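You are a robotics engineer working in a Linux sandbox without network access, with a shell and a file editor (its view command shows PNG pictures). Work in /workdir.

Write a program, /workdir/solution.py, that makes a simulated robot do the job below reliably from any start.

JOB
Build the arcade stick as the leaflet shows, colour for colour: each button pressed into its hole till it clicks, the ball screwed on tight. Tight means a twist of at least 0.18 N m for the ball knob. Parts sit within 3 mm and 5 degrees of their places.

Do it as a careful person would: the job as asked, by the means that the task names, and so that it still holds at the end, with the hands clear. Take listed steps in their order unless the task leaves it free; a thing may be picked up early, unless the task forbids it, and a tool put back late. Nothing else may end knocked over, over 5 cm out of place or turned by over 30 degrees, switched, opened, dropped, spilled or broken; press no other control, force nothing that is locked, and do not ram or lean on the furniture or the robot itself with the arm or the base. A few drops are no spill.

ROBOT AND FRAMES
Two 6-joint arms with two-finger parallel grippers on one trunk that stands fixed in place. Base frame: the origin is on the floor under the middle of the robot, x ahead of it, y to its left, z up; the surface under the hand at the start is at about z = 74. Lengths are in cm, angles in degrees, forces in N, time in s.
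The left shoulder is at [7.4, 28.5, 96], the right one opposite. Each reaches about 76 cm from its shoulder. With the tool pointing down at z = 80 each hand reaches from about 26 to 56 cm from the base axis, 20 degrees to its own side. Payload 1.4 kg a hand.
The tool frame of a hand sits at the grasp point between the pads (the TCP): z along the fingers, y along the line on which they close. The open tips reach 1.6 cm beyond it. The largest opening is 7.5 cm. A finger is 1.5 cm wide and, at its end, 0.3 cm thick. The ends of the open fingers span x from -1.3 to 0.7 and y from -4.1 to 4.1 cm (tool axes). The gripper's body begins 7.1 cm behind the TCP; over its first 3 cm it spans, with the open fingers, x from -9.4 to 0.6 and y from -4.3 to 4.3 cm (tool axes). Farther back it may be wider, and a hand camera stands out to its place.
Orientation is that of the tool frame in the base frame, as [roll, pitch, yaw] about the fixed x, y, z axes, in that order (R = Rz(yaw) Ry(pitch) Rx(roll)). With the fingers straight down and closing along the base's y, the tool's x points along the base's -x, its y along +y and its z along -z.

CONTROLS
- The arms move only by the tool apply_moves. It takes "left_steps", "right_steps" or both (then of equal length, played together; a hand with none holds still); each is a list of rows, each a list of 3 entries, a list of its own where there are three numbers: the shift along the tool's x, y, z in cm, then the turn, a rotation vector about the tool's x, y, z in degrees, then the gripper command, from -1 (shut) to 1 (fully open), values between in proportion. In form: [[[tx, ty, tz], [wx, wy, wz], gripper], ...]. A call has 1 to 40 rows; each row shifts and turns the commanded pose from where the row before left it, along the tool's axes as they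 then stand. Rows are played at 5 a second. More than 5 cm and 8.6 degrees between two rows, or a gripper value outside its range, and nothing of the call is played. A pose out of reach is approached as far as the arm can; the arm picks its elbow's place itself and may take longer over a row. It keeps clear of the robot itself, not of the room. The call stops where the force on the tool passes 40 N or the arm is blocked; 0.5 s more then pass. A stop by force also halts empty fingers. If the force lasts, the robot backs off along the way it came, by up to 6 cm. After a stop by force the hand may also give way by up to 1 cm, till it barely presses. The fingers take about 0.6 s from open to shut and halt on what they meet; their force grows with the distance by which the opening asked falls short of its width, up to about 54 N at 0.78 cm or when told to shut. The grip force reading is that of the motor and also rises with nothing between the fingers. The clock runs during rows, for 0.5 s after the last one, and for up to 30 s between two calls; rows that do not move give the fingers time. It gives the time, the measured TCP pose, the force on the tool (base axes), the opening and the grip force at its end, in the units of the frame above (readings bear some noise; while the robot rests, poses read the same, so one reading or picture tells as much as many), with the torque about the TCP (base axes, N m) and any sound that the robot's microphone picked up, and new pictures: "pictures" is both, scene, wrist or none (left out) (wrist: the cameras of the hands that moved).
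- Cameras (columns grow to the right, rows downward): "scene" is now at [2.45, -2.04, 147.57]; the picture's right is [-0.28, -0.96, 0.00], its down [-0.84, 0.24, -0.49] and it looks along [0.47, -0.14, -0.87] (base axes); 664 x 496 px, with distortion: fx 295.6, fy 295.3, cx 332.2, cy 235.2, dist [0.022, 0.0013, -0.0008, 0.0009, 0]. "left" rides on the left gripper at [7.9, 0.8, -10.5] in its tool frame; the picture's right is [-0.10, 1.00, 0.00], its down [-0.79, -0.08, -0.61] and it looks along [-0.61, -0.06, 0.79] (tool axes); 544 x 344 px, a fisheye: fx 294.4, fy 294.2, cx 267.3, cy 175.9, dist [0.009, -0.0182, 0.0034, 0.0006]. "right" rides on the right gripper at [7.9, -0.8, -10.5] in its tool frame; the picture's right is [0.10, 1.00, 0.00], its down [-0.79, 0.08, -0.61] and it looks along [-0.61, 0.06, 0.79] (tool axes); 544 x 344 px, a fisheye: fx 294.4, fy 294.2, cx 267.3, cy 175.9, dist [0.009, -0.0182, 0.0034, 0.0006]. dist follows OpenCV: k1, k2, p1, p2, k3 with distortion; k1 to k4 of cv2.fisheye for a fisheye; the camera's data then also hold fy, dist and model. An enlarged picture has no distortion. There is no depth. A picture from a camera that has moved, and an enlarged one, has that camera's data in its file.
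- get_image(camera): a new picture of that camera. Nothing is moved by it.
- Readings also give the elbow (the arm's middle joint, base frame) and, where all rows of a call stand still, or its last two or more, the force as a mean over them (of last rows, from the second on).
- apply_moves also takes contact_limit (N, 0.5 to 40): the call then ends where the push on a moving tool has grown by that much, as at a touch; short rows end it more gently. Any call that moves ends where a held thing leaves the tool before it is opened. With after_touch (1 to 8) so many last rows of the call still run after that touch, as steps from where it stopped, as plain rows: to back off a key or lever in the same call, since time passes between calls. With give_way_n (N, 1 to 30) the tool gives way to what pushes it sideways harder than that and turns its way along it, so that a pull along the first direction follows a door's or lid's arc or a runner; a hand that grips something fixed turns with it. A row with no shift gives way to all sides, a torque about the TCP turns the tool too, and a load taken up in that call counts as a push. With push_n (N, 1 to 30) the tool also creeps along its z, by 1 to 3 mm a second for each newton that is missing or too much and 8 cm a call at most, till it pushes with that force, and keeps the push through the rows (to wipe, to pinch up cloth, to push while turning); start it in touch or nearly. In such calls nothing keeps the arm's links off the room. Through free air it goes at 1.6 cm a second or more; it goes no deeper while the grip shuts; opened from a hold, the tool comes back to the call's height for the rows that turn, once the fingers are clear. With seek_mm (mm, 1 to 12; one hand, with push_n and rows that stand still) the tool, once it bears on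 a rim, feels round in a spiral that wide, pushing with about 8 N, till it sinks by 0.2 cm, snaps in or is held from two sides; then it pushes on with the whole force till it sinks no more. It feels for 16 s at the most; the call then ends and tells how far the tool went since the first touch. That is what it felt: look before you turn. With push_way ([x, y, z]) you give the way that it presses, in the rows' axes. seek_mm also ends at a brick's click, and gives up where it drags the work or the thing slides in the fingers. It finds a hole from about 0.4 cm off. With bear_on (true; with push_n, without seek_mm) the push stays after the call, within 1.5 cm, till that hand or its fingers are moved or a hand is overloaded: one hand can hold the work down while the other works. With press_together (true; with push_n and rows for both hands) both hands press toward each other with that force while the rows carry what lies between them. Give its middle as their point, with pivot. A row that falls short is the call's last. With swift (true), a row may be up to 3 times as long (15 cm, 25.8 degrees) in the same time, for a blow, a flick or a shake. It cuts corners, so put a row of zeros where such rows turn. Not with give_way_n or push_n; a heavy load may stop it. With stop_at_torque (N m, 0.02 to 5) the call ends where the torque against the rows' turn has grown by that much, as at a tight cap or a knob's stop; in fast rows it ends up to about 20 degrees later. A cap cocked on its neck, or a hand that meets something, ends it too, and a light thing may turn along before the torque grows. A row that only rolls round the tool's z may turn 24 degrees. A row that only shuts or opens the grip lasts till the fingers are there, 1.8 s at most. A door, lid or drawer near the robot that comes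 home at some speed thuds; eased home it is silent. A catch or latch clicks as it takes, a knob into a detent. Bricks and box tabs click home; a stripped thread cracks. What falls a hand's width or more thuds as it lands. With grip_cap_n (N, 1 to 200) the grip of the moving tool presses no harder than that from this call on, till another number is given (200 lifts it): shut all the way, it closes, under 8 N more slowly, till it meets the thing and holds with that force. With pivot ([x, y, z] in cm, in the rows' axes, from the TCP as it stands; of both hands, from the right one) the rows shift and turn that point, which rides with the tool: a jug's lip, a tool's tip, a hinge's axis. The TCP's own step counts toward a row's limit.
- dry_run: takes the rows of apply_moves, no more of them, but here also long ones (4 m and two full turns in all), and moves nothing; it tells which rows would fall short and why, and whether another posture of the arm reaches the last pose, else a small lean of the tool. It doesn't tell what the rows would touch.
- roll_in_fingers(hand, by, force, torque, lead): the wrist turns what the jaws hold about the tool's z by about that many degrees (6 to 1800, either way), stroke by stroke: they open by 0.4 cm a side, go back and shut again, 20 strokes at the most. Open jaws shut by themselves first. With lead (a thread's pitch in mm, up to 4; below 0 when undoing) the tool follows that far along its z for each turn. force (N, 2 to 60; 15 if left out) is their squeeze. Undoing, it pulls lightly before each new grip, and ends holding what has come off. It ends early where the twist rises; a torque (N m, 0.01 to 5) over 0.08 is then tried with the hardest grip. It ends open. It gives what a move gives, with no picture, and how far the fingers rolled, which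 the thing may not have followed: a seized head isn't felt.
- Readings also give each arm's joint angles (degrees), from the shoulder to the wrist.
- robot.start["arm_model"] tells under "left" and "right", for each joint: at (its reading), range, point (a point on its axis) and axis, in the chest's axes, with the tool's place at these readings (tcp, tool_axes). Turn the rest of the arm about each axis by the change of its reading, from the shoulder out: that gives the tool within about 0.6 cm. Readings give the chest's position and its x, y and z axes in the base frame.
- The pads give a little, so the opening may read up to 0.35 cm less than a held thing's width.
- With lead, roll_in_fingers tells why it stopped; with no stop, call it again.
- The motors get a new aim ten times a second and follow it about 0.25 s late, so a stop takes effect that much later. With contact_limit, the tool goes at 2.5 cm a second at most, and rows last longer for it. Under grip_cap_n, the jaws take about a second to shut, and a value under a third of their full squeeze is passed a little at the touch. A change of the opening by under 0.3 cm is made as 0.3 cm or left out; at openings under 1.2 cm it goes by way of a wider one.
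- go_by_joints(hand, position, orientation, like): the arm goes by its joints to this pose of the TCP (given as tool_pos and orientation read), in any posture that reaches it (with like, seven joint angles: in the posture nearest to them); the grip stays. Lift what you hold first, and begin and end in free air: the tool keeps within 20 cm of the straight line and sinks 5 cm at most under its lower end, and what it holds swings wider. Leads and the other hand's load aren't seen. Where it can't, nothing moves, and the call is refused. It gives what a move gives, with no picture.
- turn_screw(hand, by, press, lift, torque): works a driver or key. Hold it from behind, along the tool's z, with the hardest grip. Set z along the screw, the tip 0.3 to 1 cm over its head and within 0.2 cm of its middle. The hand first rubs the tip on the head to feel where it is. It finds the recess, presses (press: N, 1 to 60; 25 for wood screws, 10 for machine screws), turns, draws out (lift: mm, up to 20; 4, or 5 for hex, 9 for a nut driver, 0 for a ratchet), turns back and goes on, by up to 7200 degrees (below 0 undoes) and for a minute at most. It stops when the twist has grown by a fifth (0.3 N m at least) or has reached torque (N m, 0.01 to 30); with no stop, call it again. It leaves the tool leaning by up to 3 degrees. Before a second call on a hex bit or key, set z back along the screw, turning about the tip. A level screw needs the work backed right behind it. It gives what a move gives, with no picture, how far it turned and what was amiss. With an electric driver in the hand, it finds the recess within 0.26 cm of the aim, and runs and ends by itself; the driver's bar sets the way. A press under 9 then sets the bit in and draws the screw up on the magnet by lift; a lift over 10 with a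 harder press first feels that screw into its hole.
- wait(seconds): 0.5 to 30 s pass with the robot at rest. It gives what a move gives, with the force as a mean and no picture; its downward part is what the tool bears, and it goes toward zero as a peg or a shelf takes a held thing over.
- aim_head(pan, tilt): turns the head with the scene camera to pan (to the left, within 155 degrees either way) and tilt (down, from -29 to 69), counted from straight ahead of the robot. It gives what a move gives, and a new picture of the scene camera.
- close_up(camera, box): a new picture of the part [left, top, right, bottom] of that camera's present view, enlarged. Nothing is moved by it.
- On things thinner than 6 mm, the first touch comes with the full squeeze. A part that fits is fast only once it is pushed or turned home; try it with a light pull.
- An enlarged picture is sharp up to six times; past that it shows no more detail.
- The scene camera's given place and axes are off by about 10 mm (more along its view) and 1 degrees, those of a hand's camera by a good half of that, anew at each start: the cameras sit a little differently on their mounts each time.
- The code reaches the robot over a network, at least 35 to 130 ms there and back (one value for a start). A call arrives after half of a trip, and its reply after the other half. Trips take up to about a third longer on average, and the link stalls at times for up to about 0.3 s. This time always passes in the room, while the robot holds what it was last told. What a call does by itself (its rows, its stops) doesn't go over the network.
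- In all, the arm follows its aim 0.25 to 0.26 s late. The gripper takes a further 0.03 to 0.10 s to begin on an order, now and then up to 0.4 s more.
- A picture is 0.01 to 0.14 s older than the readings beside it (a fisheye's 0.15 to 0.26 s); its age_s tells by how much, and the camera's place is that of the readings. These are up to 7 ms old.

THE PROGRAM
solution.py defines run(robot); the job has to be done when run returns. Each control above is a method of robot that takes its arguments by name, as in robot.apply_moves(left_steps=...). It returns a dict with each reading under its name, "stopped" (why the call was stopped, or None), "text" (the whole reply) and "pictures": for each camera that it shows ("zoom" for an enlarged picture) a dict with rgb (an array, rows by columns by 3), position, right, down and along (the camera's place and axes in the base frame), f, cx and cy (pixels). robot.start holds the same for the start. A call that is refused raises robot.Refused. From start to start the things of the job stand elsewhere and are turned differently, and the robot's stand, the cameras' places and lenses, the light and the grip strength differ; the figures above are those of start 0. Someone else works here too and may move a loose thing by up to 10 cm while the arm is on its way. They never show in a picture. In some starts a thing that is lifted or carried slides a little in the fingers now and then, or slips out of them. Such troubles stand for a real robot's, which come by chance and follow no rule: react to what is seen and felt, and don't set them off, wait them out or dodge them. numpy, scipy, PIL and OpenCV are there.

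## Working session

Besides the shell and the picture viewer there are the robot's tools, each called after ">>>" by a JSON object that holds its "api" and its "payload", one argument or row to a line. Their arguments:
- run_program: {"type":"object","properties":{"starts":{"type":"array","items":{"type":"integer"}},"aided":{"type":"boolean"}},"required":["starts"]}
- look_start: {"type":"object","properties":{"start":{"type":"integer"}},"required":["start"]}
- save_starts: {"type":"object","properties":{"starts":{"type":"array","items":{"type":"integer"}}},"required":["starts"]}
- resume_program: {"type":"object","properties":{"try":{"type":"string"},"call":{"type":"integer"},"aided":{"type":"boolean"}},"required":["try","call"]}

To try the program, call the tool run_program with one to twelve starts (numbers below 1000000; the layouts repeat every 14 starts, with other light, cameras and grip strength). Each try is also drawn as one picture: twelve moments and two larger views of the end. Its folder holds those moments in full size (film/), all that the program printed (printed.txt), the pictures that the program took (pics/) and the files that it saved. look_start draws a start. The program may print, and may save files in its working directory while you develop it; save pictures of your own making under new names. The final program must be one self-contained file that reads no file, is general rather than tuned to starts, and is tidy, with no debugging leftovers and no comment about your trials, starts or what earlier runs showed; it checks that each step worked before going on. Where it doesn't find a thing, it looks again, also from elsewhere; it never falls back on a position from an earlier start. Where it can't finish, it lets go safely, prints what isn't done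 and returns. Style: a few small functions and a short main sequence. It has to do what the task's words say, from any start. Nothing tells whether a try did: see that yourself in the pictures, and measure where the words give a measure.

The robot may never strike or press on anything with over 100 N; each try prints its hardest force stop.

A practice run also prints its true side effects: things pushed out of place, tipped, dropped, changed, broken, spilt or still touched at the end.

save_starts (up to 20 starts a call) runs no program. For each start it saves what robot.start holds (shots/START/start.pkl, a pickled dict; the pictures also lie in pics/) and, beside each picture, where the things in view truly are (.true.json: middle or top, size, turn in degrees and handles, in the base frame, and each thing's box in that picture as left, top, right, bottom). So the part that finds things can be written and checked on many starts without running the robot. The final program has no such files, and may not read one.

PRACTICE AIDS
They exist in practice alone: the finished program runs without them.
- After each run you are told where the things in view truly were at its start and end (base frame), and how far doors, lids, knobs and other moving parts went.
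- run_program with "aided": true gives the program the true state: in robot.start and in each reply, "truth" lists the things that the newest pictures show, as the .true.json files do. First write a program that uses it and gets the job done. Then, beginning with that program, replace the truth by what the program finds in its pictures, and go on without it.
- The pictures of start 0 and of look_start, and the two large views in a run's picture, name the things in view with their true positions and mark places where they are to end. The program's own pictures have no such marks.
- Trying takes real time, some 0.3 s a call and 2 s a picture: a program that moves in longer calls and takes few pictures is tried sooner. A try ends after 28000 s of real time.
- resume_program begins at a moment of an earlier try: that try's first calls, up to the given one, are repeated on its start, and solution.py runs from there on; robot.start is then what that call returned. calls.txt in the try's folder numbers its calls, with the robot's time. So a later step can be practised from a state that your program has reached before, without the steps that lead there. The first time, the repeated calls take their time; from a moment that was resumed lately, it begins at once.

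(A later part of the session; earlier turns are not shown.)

```bash
cd /workdir/dev; cat m4_shape.py m5_scene.py
```

```text
# ---------------------------------------------------------------- parts in pictures

class Shape:
    """A turned part. Its profile runs counter-clockwise, as (radius, height above its foot)."""

    def __init__(self, name, profile, lying=None):
        corners = np.array(profile, float)
        self.name, self.lying = name, lying
        self.radius, self.height = corners.max(0)
        fine = np.vstack([np.linspace(a, b, int(np.linalg.norm(b - a) / 0.12) + 2)[:-1]
                          for a, b in zip(corners, np.roll(corners, -1, 0))])
        along = unit(np.roll(fine, -1, 0) - fine)
        around = np.array([level(a) for a in range(0, 360, 4)])
        self.skin = fine[:, None, :1] * around + fine[:, None, 1:] * UP
        self.normals = along[:, None, 1:] * around - along[:, None, :1] * UP
        before = np.roll(along, 1, 0)
        self.creases = ((before[:, 0] * along[:, 1] - before[:, 1] * along[:, 0] > 0.4) & (fine[:, 0] > 0.05))[:, None]
        self.tangents = np.cross(UP, around) + 0 * self.skin
        solid = cv2.fillPoly(np.zeros((500, 500), np.uint8), [np.int32(corners * 100 + 20)], 1)
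        solid[:, :20] = solid[:, 20:21]
        self.solid = cv2.erode(solid, np.ones((3, 3)))

    def hidden(self, points, eye):
        path = points[:, None] + np.arange(0.04, 4, 0.06)[:, None] * unit(eye - points)[:, None]
        cells = np.clip(np.array([path[..., 2], np.hypot(path[..., 0], path[..., 1])]) * 100 + 20.5, 0, 499)
        return self.solid[tuple(cells.astype(int))].any(1)

    def outline(self, eye):
        """The points where the surface turns away from the eye or has a crease, and their normals."""
        facing = (self.normals * (eye - self.skin)).sum(2, keepdims=True)
        points, normals = [], []
        for axis in (0, 1):
            other = np.roll(facing, 1, axis)
            edge = (facing * other < 0)[..., 0] & (np.hypot(self.skin[..., 0], self.skin[..., 1]) > 0.05)
            share = abs(facing) / (abs(facing) + abs(other) + 1e-9)
            points.append((self.skin + axis * share * (np.roll(self.skin, 1, 1) - self.skin))[edge])
            normals.append((self.normals + share * (np.roll(self.normals, 1, axis) - self.normals))[edge])
        crease = self.creases & (np.minimum(facing, np.roll(facing, 1, 0))[..., 0] > 0.12 * np.linalg.norm(eye))
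        points.append(self.skin[crease])
        normals.append(np.cross(self.tangents[crease], eye - self.skin[crease]))
        points, normals = np.vstack(points), unit(np.vstack(normals))
        even = np.unique(np.floor(points / 0.1 + 0.37), axis=0, return_index=True)[1]
        seen = even[~self.hidden(points[even], eye)]
        return points[seen], normals[seen]

    def face(self, eye):
        """Points spread over the side that the eye sees."""
        squarely = (self.normals * unit(eye - self.skin)).sum(2) > 0.25
        points = self.skin[squarely & (np.hypot(self.skin[..., 0], self.skin[..., 1]) > 0.4)]
        points = points[::len(points) // 150 + 1]
        return points[~self.hidden(points, eye)]

    def resting(self, spot, heading=None):
        """The pose with its middle over a spot of a surface: standing, or lying toward a heading."""
        if heading is None:
            return pose(spot)
        tilt, height = self.lying
        R = turn(UP * heading) @ turn([0, tilt, 0])
        return pose(spot + UP * height - R[:, 2] * self.height / 2, R)

    def flipped(self, T):
        return T @ pose(UP * self.height, turn([180, 0, 0]))


BUTTON = Shape("button", [(0, 0), (1.26, 0), (1.457, 0.24), (1.457, 2.0), (1.65, 2.0), (1.65, 2.22), (1.518, 2.36),
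                          (1.29, 2.36), (1.29, 2.2), (1.23, 2.2)]
               + [(1.23 * k, 3.0 - 0.32 * k * k) for k in np.linspace(1, 0, 7)], lying=(83.5, 1.6))
SLEEVE = Shape("sleeve", [(0.465, 0), (0.7, 0), (0.7, 2.6), (0.465, 2.6)], lying=(90, 0.7))
WASHER = Shape("washer", [(0.746, 0), (1.9, 0), (1.9, 0.22), (0.746, 0.22)])
BALL = Shape("ball", [(0, 0)] + [(1.75 * np.sin(a), 1.58 - 1.75 * np.cos(a)) for a in np.linspace(0.445, np.pi, 40)])


class Fingertips:
    """The outer edges of the fingers' ends, in the tool's frame."""
    height = 0.0

    def __init__(self, width):
        width += 0.21 * (width > 0.5)  # the pads stand proud of the fingers
        edge = np.array([(0.455 - 0.18 * z, z) for z in np.arange(0, 1.41, 0.05)]
                        + [(0.19, 1.45), (0.176, 1.5), (0.148, 1.56), (0.12, 1.605), (0.08, 1.63)])
        self.points = np.vstack([np.insert(edge * [side, 1] + [side * width / 2, 0], 0, 0.55, 1) for side in (-1, 1)])
        self.along = np.vstack([np.insert(np.gradient(edge, axis=0) * [side, 1], 0, 0, 1) for side in (-1, 1)])

    def outline(self, eye):
        return self.points, unit(np.cross(self.along, eye - self.points))


HUES = {"red": (-25, 11), "orange": (3, 45), "yellow": (33, 70), "green": (85, 165), "blue": (200, 250)}


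def tinted(rgb, colour):
    """Which of these pixels have the colour."""
    hsv = cv2.cvtColor(np.float32(rgb).reshape(1, -1, 3), cv2.COLOR_RGB2HSV).reshape(rgb.shape)
    hue, strength, light = np.moveaxis(hsv, -1, 0)
    if colour == "white":
        return (strength < 0.3) & (light > 40)
    low, high = HUES[colour]
    return ((hue - low) % 360 < high - low) & (strength > 0.36) & (light > 22)


def colour_share(view, shape, T, colour):
    """How much of a part at pose T has the colour, leaving out what glare has bleached."""
    points = apply(T, shape.face(apply(inv(T), view.T[:3, 3])))
    uv = view.pixel(points[view.shows(points)])
    if len(uv) == 0:
        return 0.0
    rgb = sample(view.rgb, uv)
    right = tinted(rgb, colour) & view.inside(uv)
    return right.mean() / max((right | (rgb.min(1) < 140)).mean(), 0.08)


def trace(view, shape, T):
    """The outline of a part at pose T: its points, their pixels and the way across it there."""
    camera = inv(T) @ view.T
    points, normals = shape.outline(camera[:3, 3])
    shown = view.shows(apply(T, points))
    points, normals = points[shown], normals[shown]
    return points, view.pixel(points, camera), unit((normals @ camera[:3, :3])[:, :2])


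def edge_field(rgb, sigma):
    """The direction of the picture's edges, as the cosine and sine of twice their angle."""
    dy, dx = np.gradient(blur(rgb, max(1.0, sigma / 3)), axis=(0, 1))
    xx, yy, xy = (dx * dx).sum(2), (dy * dy).sum(2), (dx * dy).sum(2)
    return blur(np.dstack([xx - yy, 2 * xy]) / (xx + yy + 12)[..., None], sigma)


def search(view, shape, poses, span, depths=(0,), colour=None):
    """Slides each pose, at each depth, across the line of sight by up to `span`; gives the likeliest ones first."""
    sight = poses[0][:3, 3] - view.T[:3, 3]
    side = unit(np.cross(sight, view.T[:3, 1]))
    steps = np.arange(-span, span + 0.01, 0.1)
    shifts = np.array(list(itertools.product(steps, steps, depths))) @ [side, unit(np.cross(sight, side)), unit(sight)]
    field = edge_field(view.rgb, 0.05 * view.f / np.linalg.norm(sight))
    tint = np.float32(tinted(view.rgb, colour)) if colour else None
    found = []
    for T in poses:
        points, _, across = (a[::2] for a in trace(view, shape, T))
        doubled = np.c_[across[:, 0] ** 2 - across[:, 1] ** 2, 2 * across[:, 0] * across[:, 1]]
        uv = view.pixel(apply(T, points) + shifts[:, None])
        score = ((sample(field, uv) * doubled).sum(2) * view.inside(uv)).mean(1)
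        if colour:
            face = apply(T, shape.face(apply(inv(T), view.T[:3, 3]))[::4])
            score += 0.3 * sample(tint, view.pixel(face + shifts[:, None])).mean(1)
        best = score.reshape(-1, len(depths)).argmax(0) * len(depths) + np.arange(len(depths))
        found += [(score[k], shifted(T, shifts[k])) for k in best]
    return [T for _, T in sorted(found, key=lambda pair: -pair[0])]


def find_edges(image, uv, across, reach):
    """Looks `reach` pixels to either side of each pixel for the strongest sharp step of colour."""
    steps = np.arange(-reach - 4.5, reach + 4.6, 0.5)
    line = sample(image, uv[:, None] + steps[:, None] * across[:, None])
    slope, steps = np.linalg.norm(line[:, 4:] - line[:, :-4], axis=2), steps[9:-9]
    far_low, low, top, high, far_high = (slope[:, 7 + k:][:, :len(steps)] for k in (-7, -1, 0, 1, 7))
    peak = (top >= low) & (top >= high) & (top > 7) & (top > 1.8 * np.minimum(far_low, far_high))
    best = np.arange(len(uv)), (peak * top * (1 - 0.6 * (steps / (reach + 0.1)) ** 2)).argmax(1)
    offset = steps + 0.25 * np.clip((high - low) / (2 * top - low - high + 1e-6), -1, 1)
    return uv + offset[best][:, None] * across, peak.any(1)


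def fit_part(view, shape, T, doubt):
    """Moves a part's pose till its outline fits; also tells what share of the outline does."""
    image, middle = blur(view.rgb, 0.8), pose(UP * shape.height / 2)
    per_cm = view.f / np.linalg.norm(T[:3, 3] - view.T[:3, 3])
    x, doubt = np.zeros(6), np.array(doubt, float)

    def moved(x):
        tilt = (x[3:] * doubt[3:]) @ T[:3, :3] * [1, 1, 0]
        return pose(x[:3] * doubt[:3]) @ T @ middle @ pose(R=turn(tilt)) @ inv(middle)

    for reach in np.maximum(per_cm * np.array([0.12, 0.09, 0.06, 0.04]), 2).round():
        points, uv, across = trace(view, shape, moved(x))
        found, good = find_edges(image, uv, across, reach)
        good &= view.inside(uv)

        def misses(x):
            return ((view.pixel(apply(moved(x), points)) - found) * across).sum(1)[good]

        x = least_squares(lambda x: np.r_[soft(misses(x) / (0.15 * reach + 0.1)), x], x, max_nfev=10).x
    return moved(x), (abs(misses(x)) < max(0.8, 0.03 * per_cm)).sum() / len(points)


def see(view, shape, colour, poses, span, depths=(0,), doubt=(0.4, 0.4, 0.4, 2, 2, 2)):
    """The pose of a part that is within `span` of one of these poses, or None. The first pose is the likeliest."""
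    def distance(T):
        return np.linalg.norm(apply(T, UP * shape.height / 2) - view.T[:3, 3])

    guesses = search(view, shape, poses[:1], span, (0,), colour) + search(view, shape, poses, span, depths, colour)[:10]
    fits = [fit_part(view, shape, T, doubt) for T in guesses]
    T, share = max(fits, key=lambda fit: fit[1] - 0.1 * abs(distance(fit[0]) - distance(poses[0])))
    coloured = colour_share(view, shape, T, colour) > (0.7 if colour == "white" else 0.3)
    return T if share > (0.55 if coloured else 1 if shape is BUTTON else 0.8) else None


# ---------------------------------------------------------------- the head's camera

BUTTON_COLOURS = ("red", "yellow", "green", "white")
BOARD_MIDDLE, BOARD_HALF = np.array([-0.8, 0.0]), np.array([16.0, 27.5])


class Part:
    def __init__(self, shape, colour, T):
        self.shape, self.colour, self.T = shape, colour, T

    def __str__(self):
        return f"{self.colour} {self.shape.name}"

    @property
    def middle(self):
        return apply(self.T, UP * self.shape.height / 2)

    @property
    def likenesses(self):
        """The poses that look the same: sleeve and washer have no top or bottom."""
        return [self.T, self.shape.flipped(self.T)] if self.shape in (SLEEVE, WASHER) else [self.T]


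def floor_z(point):
    """The height of what lies under a point: the case, the board or the table."""
    if (abs(point[:2]) < CASE_HALF).all():
        return 0.0
    return BOARD_Z if (abs(point[:2] - BOARD_MIDDLE) < BOARD_HALF + 0.5).all() else TABLE_Z


def grounded(view, uv, height):
    """Where the thing at this pixel is, if it is that high above what it rests on."""
    for z in (0.0, BOARD_Z, TABLE_Z):
        point = view.on_plane(uv, z + height)
        if floor_z(point) >= z:
            return point


def grid(xs, ys, step):
    return np.stack(np.meshgrid(np.arange(*xs, step), np.arange(*ys, step), 0.0, indexing="ij"), -1)[:, :, 0]


def best_match(image, templates):
    """The score, the index and the corner of the template (with its mask) that matches best."""
    found = []
    for index, (template, mask) in enumerate(templates):
        match = np.nan_to_num(cv2.matchTemplate(image, template, cv2.TM_CCOEFF_NORMED, mask=np.uint8(mask)), posinf=0)
        found.append((match.max(), index, np.unravel_index(match.argmax(), match.shape)))
    return max(found)


class Head:
    """The scene camera. It is used while the arms are parked."""

    def __init__(self, robot):
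        self.robot, self.to_case = robot, None
        self.aims = itertools.cycle(((0, 50), (-20, 45), (20, 45), (0, 60)))
        self.turn()

    def turn(self):
        pan, tilt = next(self.aims)
        self.lens = self.robot.aim_head(pan=pan, tilt=tilt)["pictures"]["scene"]

    def find_case(self, filled):
        """Finds the case where it last was or, failing that, anywhere; gives a close view of it."""
        for attempt in range(self.to_case is None, 6):
            if attempt > 1:
                self.turn()
            if attempt:
                self.to_case = inv(self.guess_case(filled))
            view = self.look(np.zeros(3), 11)
            if attempt:
                swing_to_panel(view, 2.25, filled)
            if fit_panel(view, (3, 3)) > 400 - 22 * filled:
                self.to_case = view.T @ inv(camera_pose(self.lens))
                return view
        raise Trouble("the case was not found")

    def guess_case(self, filled):
        """About where the case is, in the base frame."""
        view = View(self.robot.get_image(camera="scene")["pictures"]["scene"])
        table, window = grid((25, 100), (-55, 55), 0.3) + UP * (74 - TABLE_Z), grid((-15, 15), (-15, 15), 0.3)
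        turns = turn(np.outer(np.arange(-45, 46, 3), UP))
        panels = [panel_colours(window @ R, filled) for R in turns]
        _, index, corner = best_match(sample(view.rgb, view.pixel(table)), [(blur(c, 0.8), m) for c, m in panels])
        return pose(table[corner] - window[0, 0], turns[index])

    def look(self, point, half_angle):
        T = self.to_case @ camera_pose(self.lens)
        view = enlarge(self.robot, "scene", self.lens, apply(inv(T), point), half_angle)
        view.T = T
        return view

    def read_leaflet(self):
        """The buttons' colours, hole by hole, from the drawing that shows the stick from above."""
        window, scales = grid((-4.5, 4.5), (-6, 6), 0.07), np.arange(0.3, 0.41, 0.015)
        drawings = []
        for scale in scales:
            points = window / scale
            disc = np.linalg.norm(points[..., None, :] - HOLES, axis=-1).min(-1) < 1.5
            paper = (abs(points[..., :2]) > CASE_HALF + [0.4, 0]).any(-1)
            drawings.append((np.float32(disc | paper), (abs(points[..., :2]) < CASE_HALF + [2, 0.8]).all(-1)))
        sheet = np.array([(0.3, 0, 0.92), (0, 1, 0), (0, 0, 0)]) * [[1.1], [1], [1]]
        for half_angle in (12, 18, 28):
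            middle = np.array([24.5, -13.0, -2.5])
            view = self.look(middle, half_angle)
            flat = sample(view.rgb, view.pixel(middle + grid((-half_angle, half_angle), (-1.5 * half_angle, 1.5 * half_angle), 0.07) @ sheet))
            score, index, corner = best_match(flat.max(2), drawings)
            spots = np.int32(corner + (HOLES * scales[index] - window[0, 0])[:, :2] / 0.07)
            shares = np.array([[tinted(flat[r - 3:r + 4, c - 3:c + 4], colour).mean() for colour in BUTTON_COLOURS]
                               for r, c in spots])
            if score > 0.6 and (shares.max(1) > 0.7).all():
                return [BUTTON_COLOURS[k] for k in shares.argmax(1)]
        raise Trouble("the leaflet could not be read")


def survey(eye):
    """The colour and rough place of every blob on the table that could be a part."""
    view, step = eye.look(np.array([-18.0, 0, TABLE_Z]), 34), 0.15
    uv = view.pixel(grid((-48, 16), (-52, 52), step) + UP * (TABLE_Z + 2))
    rgb, blobs = blur(sample(view.rgb, uv), 0.7), []
    around = cv2.medianBlur(np.uint8(rgb.mean(2)), 81)
    for colour in BUTTON_COLOURS + ("blue", "orange"):
        mask = tinted(rgb, colour) & view.inside(uv)
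        if colour in ("white", "orange"):
            mask &= (rgb.min(2) if colour == "white" else rgb.max(2)) > np.minimum(1.3 * around, 240)
        disc = cv2.getStructuringElement(cv2.MORPH_ELLIPSE, {"white": (9, 9), "orange": (4, 10)}.get(colour, (4, 4)))
        mask = np.float32(cv2.morphologyEx(np.uint8(mask), cv2.MORPH_OPEN, disc))
        density = blur(mask, 1.0 / step)
        peaks = (density > (0.1 if colour == "blue" else 0.22)) & (density == cv2.dilate(density, np.ones((25, 25))))
        peaks &= blur(mask, 2.5 / step) < 0.5
        blobs += [(colour, grounded(view, pixel, 1.8)) for pixel in uv[peaks]]
    return blobs


def inspect(eye, shape, colour, point):
    """The loose part near this point, seen from close up, or None."""
    view, spot = eye.look(point, 9), np.r_[point[:2], floor_z(point)]
    poses = [shape.resting(spot)] + [shape.resting(spot, a) for a in range(0, 360, 15) if shape.lying]
    T = see(view, shape, colour, poses, 1.2, doubt=(0.2, 0.2, 0.2, 0.2, 0.2, 8))
    if T is None:
        return None
    middle = Part(shape, colour, T).middle
    height = shape.height / 2 + 0.8 * (shape is WASHER) if abs(T[2, 2]) > 0.9 else shape.lying[1]
    return Part(shape, colour, shifted(T, grounded(view, view.pixel(middle), height) - middle))
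```

```bash
cd /workdir/dev; cat m6_plan.py m7_hand.py
```

```text
# ---------------------------------------------------------------- planning

# Per part: the height at which it is held, and how far beyond the TCP that is.
HOLDS = {BUTTON: (2.1, 0.9), SLEEVE: (1.4, 1.2), WASHER: (0.1, 1.15), BALL: (1.58, 0.6)}
# Per part, the height of its foot: where it meets its seat, where it is let go and where it ends.
LEVELS = {BUTTON: (0.0, -0.8, -2.0), SLEEVE: (3.5, 1.2, -0.1), WASHER: (3.5, 1.2, 0.0), BALL: (3.5, 3.1, 2.5)}
SHORTFALLS = {BUTTON: 0.15, SLEEVE: 0.7, WASHER: 0.8, BALL: 0.2}  # how much higher it may be let go if it sticks
PUSHES = {BUTTON: 5.0, SLEEVE: 3.0, WASHER: 2.5, BALL: 2.5}  # N, the most that is used to get it there
PICK_ROOM, SEAT_ROOM = 1.7, 0.6  # by how much the fingers open wider than a part
LEANS = np.arange(-180, 180, 4)
SPINS = pose(R=turn(np.outer(np.arange(-180, 180, 7.5), UP)))
DICE = np.random.default_rng(0)
SIGHT_LINE = np.vstack([np.linspace((7.9, 0.8 * y, -10.5), (2.6, 1.2 * y, -3.3), 5) for y in (-1, 1)])
FIXTURES = [(*STICK[:2], 0.5, 3.5), (-6.8, 18, 0.8, BOARD_Z + 0.9), (-6.8, -18, 0.8, BOARD_Z + 0.9)]
STOPOVERS = ([(-6.3, y) for y in (-10, -5, 0, 5, 10)] + [(-13.3, y) for y in range(-24, 25, 6)]
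             + [(x, y) for x in (-20, -26, -32) for y in range(-24, 25, 6)])


def clearance(points, posts):
    """How far these points are from table, board, case, leaflet and posts (x, y, radius, top)."""
    def box(middle, half, top):
        gaps = np.concatenate([abs(points[..., :2] - middle) - half, points[..., 2:] - top], -1)
        return np.linalg.norm(np.maximum(gaps, 0), axis=-1) + np.minimum(gaps.max(-1), 0)

    x, y, z = np.moveaxis(points, -1, 0)
    gaps = [z - TABLE_Z, 20 - x, box(0, CASE_HALF, 0), box(BOARD_MIDDLE, BOARD_HALF, BOARD_Z)]
    return np.min(gaps + [np.maximum(np.hypot(x - a, y - b) - radius, z - top) for a, b, radius, top in posts], 0)


def awkwardness(arm, tools, width, posts):
    """How poor each of these poses of the tool is for this arm; infinite where it can't be used."""
    q = arm.joints(tools)
    slack = np.minimum(leeway(q), leeway(arm.joints(shifted(tools, 4 * UP))) + 1)
    usable = (slack > 0) & (tools[..., 2, 2] < 0.1)
    tools, q = tools[usable], q[usable]
    points = apply(forward(q), hand_points(width))
    x, _, z = np.moveaxis(points + arm.shoulder[:3, 3], -1, 0)
    gap = np.min([clearance(apply(tools, np.vstack([hand_points(width), SIGHT_LINE])), posts).min(-1),
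                  np.maximum(x - TRUNK_FRONT, z - TRUNK_TOP).min(-1),
                  np.linalg.norm(points[..., :2], axis=-1).min(-1) - SHOULDER_ROOM], 0)
    costs = np.full(slack.shape, np.inf)
    costs[usable] = (np.where(gap > -0.15, 0.4 / np.maximum(gap, 0.012), np.inf) + 5 / np.maximum(slack[usable] - 3, 0.15)
                     + (q[:, 4] / 70) ** 2 + (q[:, 5] / 110) ** 2 + 1 + tools[:, 2, 2])
    return costs


def best_spin(arm, T, hold, width, posts):
    """The pose T of a turned part, spun about its axis as suits the hand that has it in this hold."""
    costs = awkwardness(arm, T @ SPINS @ inv(hold), width, posts)
    if np.isinf(costs.min()):
        raise Trouble(f"the {arm.side} hand has no room there")
    return T @ SPINS[costs.argmin()]


def free_spots(posts):
    """Where a part may be put down for a new grip, the roomiest first."""
    spots = [np.array([x, y, floor_z(np.array([x, y]))]) for x, y in STOPOVERS]
    room = [min(np.hypot(spot[0] - x, spot[1] - y) - radius for x, y, radius, _ in posts) for spot in spots]
    return [spots[k] for k in np.argsort(room)[::-1] if room[k] > (2.2 if spots[k][2] == 0 else 3.5)]


def first_leg(arms, part, seat, stops, posts, whim):
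    """The easiest way of a part to its seat, with new grips at these stops where they help.

    Gives its cost and, for its first leg, the arm, the part's pose in the tool's frame,
    its pose at the start and that at the stop, which is None for the seat.
    """
    shape, starts = part.shape, part.likenesses
    height, depth = HOLDS[shape]
    holds = [inv(tool_pose(UP * height, 0, lean, depth)) for lean in LEANS]
    grasps = SPINS @ np.linalg.inv(holds)[:, None]
    places = [shifted(pose(seat), UP * LEVELS[shape][1]), *stops, *starts]
    rooms = [SEAT_ROOM] + [PICK_ROOM] * (len(places) - 1)
    costs = np.array([[awkwardness(arm, T @ grasps, 2 * shape.radius + room, posts).min(1)
                       for T, room in zip(places, rooms)] for arm in arms])
    flatness = np.maximum(abs(LEANS) - 28, 0) / 7 if shape is WASHER else np.maximum(abs(LEANS) - 40, 0) / 10
    costs[:, 0] += np.where(flatness < 2.7, flatness ** 2, np.inf)  # the more it leans, the less the camera sees
    legs = 4 + costs[:, :, None] + costs[:, None, :-len(starts)]  # by arm, from, to, lean
    to_go = np.r_[0, np.full(len(stops), np.inf)]
    for _ in range(3):
        to_go = np.minimum(to_go, (legs.min((0, 3))[:-len(starts)] + to_go).min(1))
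    totals = legs[:, -len(starts):] + to_go[:, None] + DICE.uniform(0, whim, (len(arms), 1, 1, len(LEANS)))
    arm, start, stop, lean = np.unravel_index(totals.argmin(), totals.shape)
    return totals.min(), arms[arm], holds[lean], starts[start], places[stop] if stop else None


def plan(arms, parts, seat, posts, whim):
    """The first leg for the part that is easiest to bring; `whim` lets other ways have a chance."""
    shape, spots = parts[0].shape, free_spots(posts)
    standing = [shape.resting(spot) for spot in spots if shape is not WASHER]
    lying = [shape.resting(spot, a) for spot in spots[:8] for a in range(0, 360, 45) if shape.lying and spot[2] < 0]
    for stops, enough in (([], 13), (standing, 26), (standing + lying, np.inf)):
        ways = [first_leg(arms, part, seat, stops, apart_from(part, posts), whim) + (part,) for part in parts]
        cost, *leg = min(ways, key=lambda way: way[0])
        if cost < enough:
            return leg
    raise Trouble(f"no hand can bring the {parts[0]} to its place")


def apart_from(part, posts):
    return [post for post in posts if np.linalg.norm(post[:2] - part.middle[:2]) > 1.4]


# ---------------------------------------------------------------- using a hand's camera

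def calibrate(arm):
    """Learns from pictures of the panel where the hand's camera truly is."""
    toward = heading_of(-arm.base[:3, 3])
    for swing, lean, distance in ((0, 25, 30), (-35, 25, 26), (0, 15, 42), (35, 25, 26), (30, 45, 20),
                                  (0, 45, 17), (-30, 45, 20), (0, 40, 42)):
        T = tool_pose(np.zeros(3), toward + swing, lean)
        sight = turn(UP * (toward + swing)) @ turn([0, 70 - lean, 0])[:, 0]
        poses = [shifted(T, -d * sight - (T @ arm.mount)[:3, 3]) for d in range(distance, 60)]
        reachable = [q for q in arm.joints(np.array(poses)) if leeway(q) > 6]
        if reachable:
            arm.play(reachable[:1])
            view = arm.look(np.zeros(3), 32 if distance < 40 else 22)
            swing_to_panel(view, 5.25 if arm.sightings else 12)
            if fit_panel(view) > 300:
                arm.learn(view)
    if len(arm.sightings) < 4:
        raise Trouble(f"the {arm.side} hand's camera did not find the case")


def find_fingers(arm):
    """Learns where the fingertips are in the camera's view, with the table behind them."""
    for heading in (0, 20, -20):
        arm.play([backward(tool_pose(np.array([26.0, 0, -4]), heading, 0))])
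        T = np.eye(4)
        for width, span, depths in ((0, 1.5, (0,)), (6, 0, np.arange(-2, 2, 0.1))):
            arm.set_grip(width)
            view = arm.look(apply(arm.tool, UP * 1.2), 17)
            view.T, tips = arm.mount, Fingertips(arm.width)
            T, share = fit_part(view, tips, search(view, tips, [T], span, depths)[0], (0.2, 0.2, 0.2, 0.3, 0.3, 0.3))
        if share > 0.7:
            arm.mount = inv(T) @ arm.mount
            return
    raise Trouble(f"the {arm.side} fingertips were not seen")


def find_panel(arm, point):
    """Corrects the arm's pose by the panel's marks about a point; tells whether they were found."""
    view = arm.look(point, 32)
    believed = view.T
    slide_to_panel(view, 1.2)
    found = fit_panel(view, (0.4, 1.0), (8, 5, 3, 2.5)) > 80
    if found:
        arm.offset = view.T @ inv(believed) @ arm.offset
    return found


def find_part(arm, part, span):
    """Corrects the arm's pose by the sight of a part."""
    view = arm.look(part.middle, 17)
    T = see(view, part.shape, part.colour, [part.T], span, np.linspace(-span, span, 7) * 0.8, (0.4, 0.4, 0.4, 0.5, 0.5, 8))
    if T is None:
        raise Trouble(f"the {part} is not where it was")
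    arm.offset = part.T @ inv(T) @ arm.offset


def find_hold(arm, part):
    """Measures how the part sits in the fingers; tells whether that is about as was thought."""
    shape = part.shape
    view = arm.look(apply(arm.tool @ arm.hold, UP * shape.height / 2), 14)
    view.jaws, pinch = (arm.tool, arm.width), pose(UP * HOLDS[shape][1])
    tilts = itertools.product((0, -8, 8, -16, 16) if shape is not BALL else (0,), (0, -7, 7) if shape is WASHER else (0,))
    turns = [turn([0, pitch, 0]) @ turn(roll * np.cross([0, 1, 0], arm.hold[:3, 2])) for pitch, roll in tilts]
    guesses = arm.tool @ pinch @ pose(R=np.array(turns)) @ inv(pinch) @ arm.hold
    T = see(view, shape, part.colour, guesses, 0.7, np.linspace(-0.6, 0.6, 5), (0.4,) * 3 + (0.1 if shape is BALL else 4,) * 3)
    if T is None or (abs(apply(inv(arm.tool @ pinch) @ T, UP * HOLDS[shape][0])) > (1.0, 0.3, 1.0)).any():
        raise Trouble(f"the {part} is not properly in the fingers")
    change, arm.hold = to_vector(inv(arm.tool @ arm.hold) @ T), inv(arm.tool) @ T
    return np.linalg.norm(change[:3]) < 0.7 and np.linalg.norm(change[3:]) < 6


# ---------------------------------------------------------------- handling parts

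def pick(arm, part, hold, posts):
    """Takes a part so that it has this pose in the tool's frame."""
    width = 2 * part.shape.radius
    part.T = best_spin(arm, part.T, hold, width + PICK_ROOM, posts)
    grasp = part.T @ inv(hold)
    arm.set_grip(width + PICK_ROOM)
    arm.travel(shifted(grasp, 4 * UP))
    find_part(arm, part, 1.5)
    arm.move(shifted(grasp, 0.5 * UP))
    arm.settle(grasp, 0.25)
    find_part(arm, part, 0.5)
    arm.settle(grasp, (0.2, 0.2, 0.15))
    hold = inv(arm.tool) @ part.T
    arm.set_grip(0, grip_cap_n=25)
    if abs(arm.width + 0.15 - width) > 0.3:
        arm.set_grip(width + PICK_ROOM)
        raise Trouble(f"the fingers missed the {part}")
    arm.hold = shifted(hold, (0, -apply(hold, UP * HOLDS[part.shape][0])[1], 0))


def feel_down(arm, goal, push, widest):
    """Lowers the held part's foot to a goal; tells by how much it fell short.

    Where the part catches, the hand bears straight down with up to `push` and then stirs, up to `widest`.
    """
    aim, slack, error = arm.sent, arm.sent - arm.q, goal - (arm.tool @ arm.hold)[:3, 3]
    lead = load = radius = 0.0
    for _ in range(60):
        down = np.clip(0.6 - lead, 0, max(0.25, -lead))
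        aim = arm.nudged(aim, np.r_[np.clip(0.7 * error[:2], -0.2, 0.2) * (error[2] < -0.35), -down])
        stirs = [arm.nudged(aim, radius * level(a)) - aim for a in range(0, 720, 60) if radius] + [np.zeros(6)]
        arm.play(aim + wind_up(arm.q, -load * UP) + stirs + FRICTION * np.sign(stirs))
        before, error = error, goal - (arm.tool @ arm.hold)[:3, 3]
        lead += down - (error[2] - before[2])
        if lead < 0.55:
            load, radius = max(load - 0.5, 0), 0.0
        elif load < push:
            load += 0.5
        else:
            radius += 0.04
        if error[2] > -0.1 or radius > widest:
            break
    arm.play([arm.q + slack])
    return -error[2]


def release(arm, width):
    arm.set_grip(width)
    arm.hold = None
    arm.move(shifted(arm.tool, 3 * UP))


def put_down(arm, part, T):
    """Sets the held part down at a pose, by feel."""
    arm.travel(shifted(T @ inv(arm.hold), 1.5 * UP))
    arm.settle(shifted(T @ inv(arm.hold), UP), 0.3)
    feel_down(arm, T[:3, 3] - 1.5 * UP, 1.5, 0)
    release(arm, 2 * part.shape.radius + PICK_ROOM)


def line_up(arm, part, seat, posts):
    """Brings the held part just over its seat; gives the pose to lower it to, or None if it slid meanwhile."""
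    mouth, deep, _ = LEVELS[part.shape]
    T = best_spin(arm, pose(seat + UP * deep), arm.hold, 2 * part.shape.radius + SEAT_ROOM, posts)
    hover = max(mouth + 2 - deep, 3.5 - (T @ inv(arm.hold) @ arm.mount)[2, 3])
    arm.travel(shifted(T @ inv(arm.hold), UP * hover))
    if not find_panel(arm, seat + UP * mouth):
        raise Trouble("the case is not where it was")
    if not find_hold(arm, part):
        return None
    over = shifted(T @ inv(arm.hold), UP * (mouth + 0.8 - deep))
    arm.move(shifted(over, 0.3 * UP))
    arm.settle(over, (0.15, 0.15, 0.3))
    if arm.camera[2, 3] > 2.5:
        find_panel(arm, seat + UP * mouth)
    if not find_hold(arm, part):
        return None
    arm.settle(over, (0.2, 0.2, 0.4))
    return T


def insert(arm, part, seat, posts):
    """Puts the held part into its hole or onto the shaft."""
    arm.offset = np.eye(4)
    for _ in range(6):
        T = line_up(arm, part, seat, posts)
        if T is not None and feel_down(arm, T[:3, 3], PUSHES[part.shape], 0.3) < SHORTFALLS[part.shape]:
            release(arm, 2 * part.shape.radius + SEAT_ROOM)
            return
    raise Trouble(f"the {part} would not go in")


def press(arms, hole, posts):
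    """Presses a button with the shut fingers, harder and harder till it clicks."""
    tip = pose((-0.45, 0, -1.6))
    tools = np.array([tool_pose(hole + UP, a, lean) @ tip for a in range(-90, 90, 5) for lean in range(0, 70, 2)])
    costs = np.array([awkwardness(arm, tools, 0, posts) + 4 * tools[:, 2, 2] for arm in arms])
    if np.isinf(costs.min()):
        raise Trouble("no hand can press the button")
    arm, T = arms[costs.min(1).argmin()], tools[costs.min(0).argmin()]
    arm.set_grip(0, grip_cap_n=200)
    arm.travel(shifted(T, UP * max(1.5, 3.5 - (T @ arm.mount)[2, 3])))
    if not find_panel(arm, hole):
        raise Trouble("the case is not where it was")
    arm.move(shifted(T, 0.4 * UP))
    arm.settle(shifted(T, 0.2 * UP), (0.2, 0.2, 0.3))
    q = arm.joints(T) + arm.sent - arm.q
    resting = q + wind_up(q, -5 * UP)
    arm.play([resting] * 2, pace=2)
    for force in range(15, 28, 3):
        arm.play([q + wind_up(q, -force * UP), resting], pace=4.9)
        if "snap" in arm.sounds:
            break
    arm.play([q], pace=2)


BALL_GRIP, TIGHT = 25, 0.2  # N and N m; the pads slip on the ball before the thread can come to harm


def widest_stroke(arms, posts):
    """The arm and the tool's poses for the longest clockwise turn of the ball."""
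    strokes = []
    for arm, lean in itertools.product(arms, range(24, 57, 4)):
        tools = np.array([tool_pose(STICK + UP * 4.1, a, lean, HOLDS[BALL][1]) for a in range(120, -121, -5)])
        usable = np.flatnonzero(awkwardness(arm, tools, 4.8, posts) < 4.5)
        for run in np.split(usable, np.flatnonzero(np.diff(usable) > 1) + 1):
            spare = max(len(run) - 19, 0) // 2
            strokes.append((min(len(run), 19) - lean / 8, arm, tools[run[spare:spare + 19]]))
    _, arm, tools = max(strokes, key=lambda stroke: stroke[0])
    if len(tools) < 3:
        raise Trouble("no hand can turn the ball")
    return arm, tools


def twist(arm, tools):
    """Grips the ball, turns it through these poses and lets go; gives the torque that it took at the end."""
    slack = arm.sent - arm.q
    try:
        arm.set_grip(0, grip_cap_n=BALL_GRIP)
        if abs(arm.width - 3.3) > 0.3:
            raise Trouble("the fingers missed the ball")
        arm.play(arm.joints(shifted(tools, -0.5 * UP)) + slack, pace=4)
        loaded = arm.twist
    finally:
        arm.set_grip(4.8)
    return loaded - arm.twist


def screw(arms, ball, posts):
    """Turns the ball, stroke by stroke, till it resists and the pads slip on it."""
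    arm, tools = widest_stroke(arms, posts)
    tools = shifted(tools, ball.T[:3, 3] + UP * (HOLDS[BALL][0] - 4.1) - STICK)
    arm.set_grip(4.8)
    arm.travel(shifted(tools[0], 3 * UP))
    find_part(arm, ball, 1.2)
    arm.move(tools[0])
    torques = [0]
    for stroke in range(9 * 72 // (len(tools) - 1)):
        arm.settle(tools[0], 0.25)
        if stroke % 4 == 0:
            find_part(arm, ball, 0.5)
            arm.settle(tools[0], 0.25)
        torques.append(twist(arm, tools[1:]))
        if min(torques[-2:]) > TIGHT:
            return
        arm.move(*tools[::-1])
    raise Trouble("the ball did not get tight")
```

```bash
cd /workdir/dev; cat m8_job.py; echo ------; cat dbg.py; echo ------; cat full.py; echo -----; cat e20.py; echo ----; cat reg3.py ed.py
```

```text
# ---------------------------------------------------------------- the job

def attempt(step, *arguments):
    """Tells whether a step worked."""
    try:
        step(*arguments)
    except Trouble as trouble:
        print(f"Setback: {trouble}.")
        return False
    return True


class Job:
    def __init__(self, robot):
        self.arms = [Arm(robot, side) for side in ("left", "right")]
        for arm in self.arms:
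            arm.play([arm.parking])
        self.head, self.fitted, self.posts = Head(robot), [], FIXTURES

    def step_back(self):
        """Parks the arms and finds the case anew; gives a close view of it."""
        for arm in self.arms:
            if not any(attempt(arm.park) for _ in range(3)):
                raise Trouble(f"the {arm.side} arm is stuck")
        view = self.head.find_case(min(len(self.fitted), len(HOLES)))
        case = inv(self.head.to_case)
        for arm in self.arms:
            arm.base = inv(pose(case[:3, 3], turn(UP * heading_of(case[:3, 0])))) @ arm.shoulder
        return view

    def prepare(self):
        """Gets to know the hands; gives the buttons' colours."""
        self.step_back()
        colours = self.head.read_leaflet()
        for arm in self.arms:
            calibrate(arm)
            find_fingers(arm)
            arm.park()
        return colours

    def find(self, shape, colour):
        """The loose parts of this kind. Notes what stands in the hands' way."""
        for eye in (self.head, *self.arms):
            blobs = [(tint, point) for tint, point in survey(eye)
                     if all(np.linalg.norm((point - part.middle)[:2]) > 2.4 for part in self.fitted)]
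            if eye is self.head:
                self.posts = (FIXTURES + [(*point[:2], 1.9, point[2] + 1.4) for _, point in blobs]
                              + [(*part.middle[:2], radius, top) for part in self.fitted[:len(HOLES)]
                                 for radius, top in ((1.6, 0.25), (1.2, 0.75))])
            parts = [inspect(eye, shape, colour, point) for tint, point in blobs if tint == colour]
            if any(parts):
                return [part for part in parts if part]
        self.head.turn()
        raise Trouble(f"no loose {colour} {shape.name} is in sight")

    def seated(self, shape, colour, seat):
        """The part as it sits in its hole or on the shaft, or None."""
        view, (_, deep, home) = self.step_back(), LEVELS[shape]
        poses = [pose(seat + UP * z) for z in np.arange(home, deep + 0.3, 0.1)]
        T = see(view, shape, colour, poses, 0, doubt=(0.03, 0.03, 0.3, 1, 1, 1))
        return None if T is None else Part(shape, colour, T)

    def carry(self, shape, colour, seat, failures):
        """Carries a part to its seat, or a stage nearer. If that fails, it puts the part back."""
        parts = self.find(shape, colour)
        arm, hold, T, stop, part = plan(self.arms, parts, seat, self.posts, whim=2 * max(failures - 1, 0))
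        part, posts = Part(shape, colour, T), apart_from(part, self.posts)
        pick(arm, part, hold, posts)
        offset = arm.offset
        try:
            if stop is None:
                insert(arm, part, seat, posts)
            else:
                put_down(arm, part, best_spin(arm, stop, arm.hold, 2 * shape.radius + PICK_ROOM, posts))
        except Trouble:
            if arm.width > shape.radius:
                arm.offset = offset
                if not attempt(put_down, arm, part, part.T):
                    release(arm, OPEN)
            raise

    def bring(self, shape, colour, seat):
        """Gets a part into its hole or onto the shaft."""
        failures = 0
        for _ in range(14):
            part = self.seated(shape, colour, seat)
            if part:
                return part
            failures += not attempt(self.carry, shape, colour, seat, failures)
        raise Trouble(f"the {colour} {shape.name} could not be fitted")

    def fit_button(self, colour, hole):
        for arm in self.arms:
            arm.sounds = ""
        for _ in range(4):
            part = self.bring(BUTTON, colour, hole)
            if any("snap" in arm.sounds for arm in self.arms):
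                self.fitted.append(part)
                return
            attempt(press, self.arms, hole, self.posts)
        raise Trouble(f"the {part} did not click")

    def slip_on(self, shape, colour):
        part = self.bring(shape, colour, STICK)
        if part.T[2, 3] > LEVELS[shape][2] + 0.25:
            raise Trouble(f"the {part} did not go all the way down")
        self.fitted.append(part)

    def fit_ball(self, colour):
        tight = False
        for _ in range(8):
            ball = self.bring(BALL, colour, STICK)
            if tight and ball.T[2, 3] < LEVELS[BALL][2] + 0.25:
                self.fitted.append(ball)
                return
            tight = attempt(screw, self.arms, ball, self.posts)
        raise Trouble("the ball could not be screwed tight")


def run(robot):
    job = Job(robot)
    try:
        for colour, hole in zip(job.prepare(), HOLES):
            job.fit_button(colour, hole)
        job.slip_on(SLEEVE, "blue")
        job.slip_on(WASHER, "orange")
        job.fit_ball("blue")
        print("The arcade stick is built.")
    except Trouble as trouble:
        print(f"Not finished: {trouble}. Fitted so far: {', '.join(map(str, job.fitted)) or 'nothing'}.")
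        for arm in job.arms:
            attempt(arm.park)
------


# ---- debugging
import pickle,traceback,time,builtins,os
np.set_printoptions(precision=2,suppress=True,linewidth=220)
LOG=[];_f=None;G={'n':0,'t':0,'C':None,'last':None}
def say(*a):
    global _f
    if _f is None: _f=open('dbg.txt','w')
    builtins.print(*a,file=_f,flush=True)
def print(*a):
    say('>>>',*a,*G.pop('pr',[]))
    if not str(a[0]).startswith('Setback'): builtins.print(*a)
def keep(tag,view=None,**kw):
    if view is not None:
        kw.update(rgb=view.rgb.astype(np.uint8),f=view.f,centre=view.centre,T=view.T.copy(),jaws=view.jaws)
    LOG.append(tag)
    pickle.dump(dict(tag=tag,**kw),open(f'k{len(LOG):03d}_{tag}.pkl','wb'));return len(LOG)
def notes(r): return [l for l in r['text'].split('\n') if not l.startswith(('left_','right_','left joints','right joints','chest','head','t:'))]
class Spy:
    def __init__(s,r): s.r=r;s.start=r.start;s.Refused=r.Refused
    def __getattr__(s,name):
        def f(**kw):
            r=getattr(s.r,name)(**kw);G['n']+=1;G['t']=r.get('t',G['t'])
            if 'truth' in r: G['last']=r['truth']
            if name not in('get_image','aim_head','close_up'):
                n=[l[:200] for l in notes(r) if not l.startswith('stops so far')]
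                if n: say('   !!',G['n'],name,n)
            return r
        return f
def true(name,near):
    if not G['last'] or G['C'] is None: return ''
    c=[t for t in G['last'] if 'case' in t['name']]
    if c: G['C']=pose(np.r_[c[0]['centre'][:2],80],turn(UP*(c[0]['yaw']+90)))
    L=[(apply(inv(G['C']),t['centre']),t.get('tilt'),t.get('yaw')) for t in G['last'] if name in t['name']]
    return min(L,key=lambda t:np.linalg.norm(t[0]-near)) if L else ''
def wrap(name,before=None,after=None,owner=None):
    f=getattr(owner,name) if owner else globals()[name]
    def g(*a,**k):
        if before: before(*a,**k)
        r=f(*a,**k)
        if after: after(r,*a,**k)
        return r
    setattr(owner,name,g) if owner else globals().__setitem__(name,g)
def st(a): return f'tool {a.tool[:3,3]} dq {a.sent-a.q} F {a.reply[a.side+"_force"]} w {a.width} {a.reply[a.side+"_grasp_force"]}'
FITS=[]
wrap('fit_part',after=lambda r,*a:FITS.append(r))
def _see(r,view,shape,colour,poses,*a,**k):
    T,share=max(FITS,key=lambda f:f[1]);m=apply(T,UP*shape.height/2);import sys;who=sys._getframe(2).f_code.co_name
    n=keep(who,view,P=T,shape=shape.name,colour=colour,poses=poses,a=a,k=k)
    say(f'    k{n} {who} {colour} {shape.name}','OK' if r is not None else 'none',f'{share:.2f} {colour_share(view,shape,T,colour):.2f}',m,'d',m-apply(poses[0],UP*shape.height/2),f'tilt {angle(T[:3,2],UP):.1f}',true(shape.name,m))
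wrap('see',before=lambda *a,**k:FITS.clear(),after=_see)
def _fp0(view,*a): G['T']=view.T
def _fp(r,view,*a):
    import sys;who=sys._getframe(2).f_code.co_name;n=keep(who,view) if who=='find_panel' or r<300 else 0
    if who!='calibrate' or r<320: say(f'    k{n} {who} marks',r,'cam z',round(view.T[2,3],1),to_vector(view.T@inv(G['T'])) if who=='find_case' else '')
wrap('fit_panel',before=_fp0,after=_fp)
wrap('find_panel',after=lambda r,a,p:say('      offset',apply(a.offset,p)-p,to_vector(a.offset)[3:]))
wrap('survey',after=lambda r,eye:say('    survey',*[f'{c[0]}({p[0]:.0f},{p[1]:.0f})' for c,p in r]))
wrap('plan',after=lambda r,*a,**k:say('  plan',r[0].side,'lean',round(angle(inv(r[1])[:3,2],-UP)),'from',r[2][:3,3],'to',None if r[3] is None else (r[3][:3,3],r[3][:3,2])))
wrap('pick',after=lambda r,a,*x:say('    picked',st(a)))
_feel=feel_down
def feel_down(a,goal,*x):
    G['fd']=(goal,[],a.borne);r='EXC'
    try:
        r=_feel(a,goal,*x);return r
    finally:
        say('    feel',r if r=='EXC' else round(r,2),len(G['fd'][1]),'foot',(a.tool@a.hold)[:3,3]-goal,'|',*G['fd'][1][:-1]);G['fd']=None
def _s0(*a): G['nudges']=0
def _s1(r,a,T,tol):
    if G['nudges']>7: say('      settle',G['nudges'],T[:3,3]-a.tool[:3,3])
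wrap('settle',before=_s0,after=_s1,owner=Arm)
def _wu(r,q,f): G['force']=-f[2]
wrap('wind_up',after=_wu)
def _pl(r,a,path,*x,**k):
    G['nudges']=G.get('nudges',0)+1;F=G.pop('force',0)
    if G.get('fd'):
        e=(a.tool@a.hold)[:3,3]-G['fd'][0];G['fd'][1].append(f'{e[2]:.1f}{"w" if len(path)>1 else ""}({10*np.hypot(*e[:2]):.1f}'+(f',{F:g}:{a.borne-G["fd"][2]:.0f})' if F else ')'))
    elif F: G.setdefault('pr',[]).append(f'{F:.0f}:{a.borne:.0f}{apply(a.tool,(.45,0,1.6)).round(1)}');G['pa']=a
    if k.get('pace')==4: G['sk']=f'{a.twist} {st(a)}'
wrap('play',after=_pl,owner=Arm)
def _pr(r,arms,hole,posts): say('  press',G['pa'].side,round(angle(G['pa'].tool[:3,2],-UP)),hole,*G.pop('pr'))
wrap('press',after=_pr)
wrap('twist',after=lambda r,a,t:say(f'    stroke {r:.2f}',G['sk']))
wrap('widest_stroke',after=lambda r,*a:say('  stroke',r[0].side,len(r[1]),round(angle(r[1][0][:3,2],-UP))))
def _ck(j,shape,colour,seat):
    say(f'== {colour} {shape.name} {seat} call {G["n"]} t {G["t"]} wall {time.time()-G["w"]:.0f}')
    skip=('robot','reply','lens','aims')
    pickle.dump(dict(n=G['n'],C=G['C'],arms=[{k:v for k,v in vars(a).items() if k not in skip} for a in j.arms],to_case=j.head.to_case,
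        lens={k:v for k,v in j.head.lens.items()},fitted=[(p.shape.name,p.colour,p.T) for p in j.fitted],posts=j.posts,colours=G['colours']),open(f'ck{G["n"]}.pkl','wb'))
wrap('bring',before=_ck,owner=Job)
def _pp(r,j):
    G['colours']=r;say('leaflet',r,'case',inv(j.head.to_case)[:3,3])
    for a in j.arms: say(' ',a.side,len(a.sightings),a.errors[:6])
wrap('prepare',after=_pp,owner=Job)
def resume(robot,f):
    d=pickle.load(open('/workdir/runs/'+f,'rb'));j=Job.__new__(Job);j.arms=[];G.update(n=d['n'],C=d['C'],colours=d['colours'])
    for v in d['arms']:
        a=Arm.__new__(Arm);a.aim_known=True;a.__dict__.update(v);a.aim=v.get('aim',forward(a.sent));a.robot=robot;a.lens=robot.get_image(camera=a.side)['pictures'][a.side];a.read(robot.wait(seconds=.5));j.arms.append(a)
    h=j.head=Head.__new__(Head);h.robot=robot;h.to_case=d['to_case'];h.lens=d['lens'];h.aims=itertools.cycle(((-20,45),(20,45),(0,60),(0,50)))
    j.fitted=[Part(globals()[n.upper()],c,T) for n,c,T in d['fitted']];j.posts=d['posts'];return j
def rest_of(j,upto=11):
    steps=[lambda c=c,h=h:j.fit_button(c,h) for c,h in zip(G['colours'],HOLES)]+[lambda:j.slip_on(SLEEVE,'blue'),lambda:j.slip_on(WASHER,'orange'),lambda:j.fit_ball('blue')]
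    for s in steps[len(j.fitted):upto]: s()
    print('done')
main=run
def run(robot):
    G['w']=time.time();c=[t for t in robot.start.get('truth',[]) if 'case' in t['name']]
    if c: G['C']=pose(np.r_[c[0]['centre'][:2],80],turn(UP*(c[0]['yaw']+90)))
    try: main(Spy(robot))
    except Exception: print(traceback.format_exc())
    say('end call',G['n'],'t',G['t'],'wall',round(time.time()-G['w']))
------

-----
def main(robot):
    global BALL_GRIP
    j=Job(robot);c=j.prepare()
    j.slip_on(SLEEVE,'blue');j.slip_on(WASHER,'orange');j.fit_ball('blue');say('done')
    ball=j.fitted[-1];arm,tools=widest_stroke(j.arms,j.posts)
    tools=shifted(tools,ball.T[:3,3]+UP*(HOLDS[BALL][0]-4.1)-STICK)
    arm.set_grip(4.8);arm.travel(shifted(tools[0],3*UP));find_part(arm,ball,1.2);arm.move(tools[0])
    for g in (25,32,32,40,40,48,48,60,60):
        arm.settle(tools[0],.25);find_part(arm,ball,.5);arm.settle(tools[0],.25)
        BALL_GRIP=g;arm.sounds=''
        say('GRIP',g,[(t['name'],t['yaw'],t['centre']) for t in G['last'] if 'case' in t['name'] or 'ball' in t['name']])
        try: twist(arm,tools[1:])
        except Trouble as t: say(t)
        say('   heard',arm.sounds)
        arm.move(*tools[::-1])
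    find_part(arm,ball,.5);say('END',[(t['name'],t['yaw'],t['centre']) for t in G['last'] if 'case' in t['name'] or 'ball' in t['name']])
    arm.park()
----
import sys,time,collections,multiprocessing as mp
import core
from reg import *
def one(r):
    d=pickle.load(open(r['f'],'rb'));v=mkview(d);sh=getattr(core,r['shape'].upper());F=[];f0=core.fit_part
    def spy(*a):
        x=f0(*a);F.append(x);return x
    core.fit_part=spy;t=time.time()
    if sh is core.WASHER and r['who']=='find_hold' and len(d['poses'])==5:
        tool=d['jaws'][0];pinch=pose(UP*1.15);hold=inv(tool)@d['poses'][0];ax=unit(np.cross([0,1,0],hold[:3,2]))
        d['poses']=[tool@pinch@pose(R=turn([0,p,0])@turn(ax*q))@inv(pinch)@hold for p in (0,-8,8,-16,16) for q in (0,-7,7)]
    T=core.see(v,sh,d['colour'],d['poses'],*d['a'],**d['k']);core.fit_part=f0
    ok=T is not None
    if T is None: T=max(F,key=lambda f:f[1])[0]
    share=[f[1] for f in F if f[0] is T][0]
    r.update(ok2=ok,m2=apply(T,UP*sh.height/2),share2=share,eye=v.T[:3,3],dt=time.time()-t,tilt2=angle(T[:3,2],UP));return r
def evaluate(who,shapes,pats=('02[5-9]_*','03*'),show=0.25):
    R=[r for r in records(pats) if r['who'] in who and r['shape'] in shapes]
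    R=[r for r in R if not('027_start2' in r['f'] and r['shape']=='washer' and r['share']<.75)]
    with mp.Pool(2) as p: R=p.map(one,R,4)
    for w in who:
      for s in shapes:
        L=[r for r in R if r['shape']==s and r['who']==w]
        if not L: continue
        e=np.array([np.linalg.norm((r['m2']-r['true'])[:2]) for r in L]);e0=np.array([np.linalg.norm((r['m']-r['true'])[:2]) for r in L])
        print(w,s,len(L),'ok',sum(r['ok2'] for r in L),'was',sum(r['ok'] for r in L),'xy err',np.percentile(e,[50,75,90,97,100]),'was',np.percentile(e0,[50,75,90,97,100]),'share',np.percentile([r['share2'] for r in L],[0,10,50]),'t',round(np.mean([r['dt'] for r in L]),2))
    for r in R:
        e=(r['m2']-r['true'])
        if np.linalg.norm(e[:2])>show or not r['ok2']: print('  ',r['f'][14:],r['shape'],r['ok2'],round(r['share2'],2),e,'was',r['m']-r['true'],r['ttilt'])
    return R
if __name__=='__main__': evaluate(sys.argv[1].split(','),sys.argv[2].split(','),show=float(sys.argv[3]))
def sub(f,a,b):
    s=open(f).read();assert s.count(a)==1,(f,a,s.count(a));open(f,'w').write(s.replace(a,b))
def fun(f,name,new,indent=''):
    """replace a whole def"""
    import re
    s=open(f).read();m=re.search(r'^%sdef %s\(.*?(?=\n\n%s^%s(?:def |class |@|#|[A-Z_]+[ ,])|\n\n\n|\Z)'%(indent,name,'' if indent else r'\n',indent),s,re.S|re.M);assert m,name
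    end=m.end()
    open(f,'w').write(s[:m.start()]+new.strip('\n')+('\n' if s[end:].strip()=='' and not s[end:].startswith('\n') else '')+s[end:])
```

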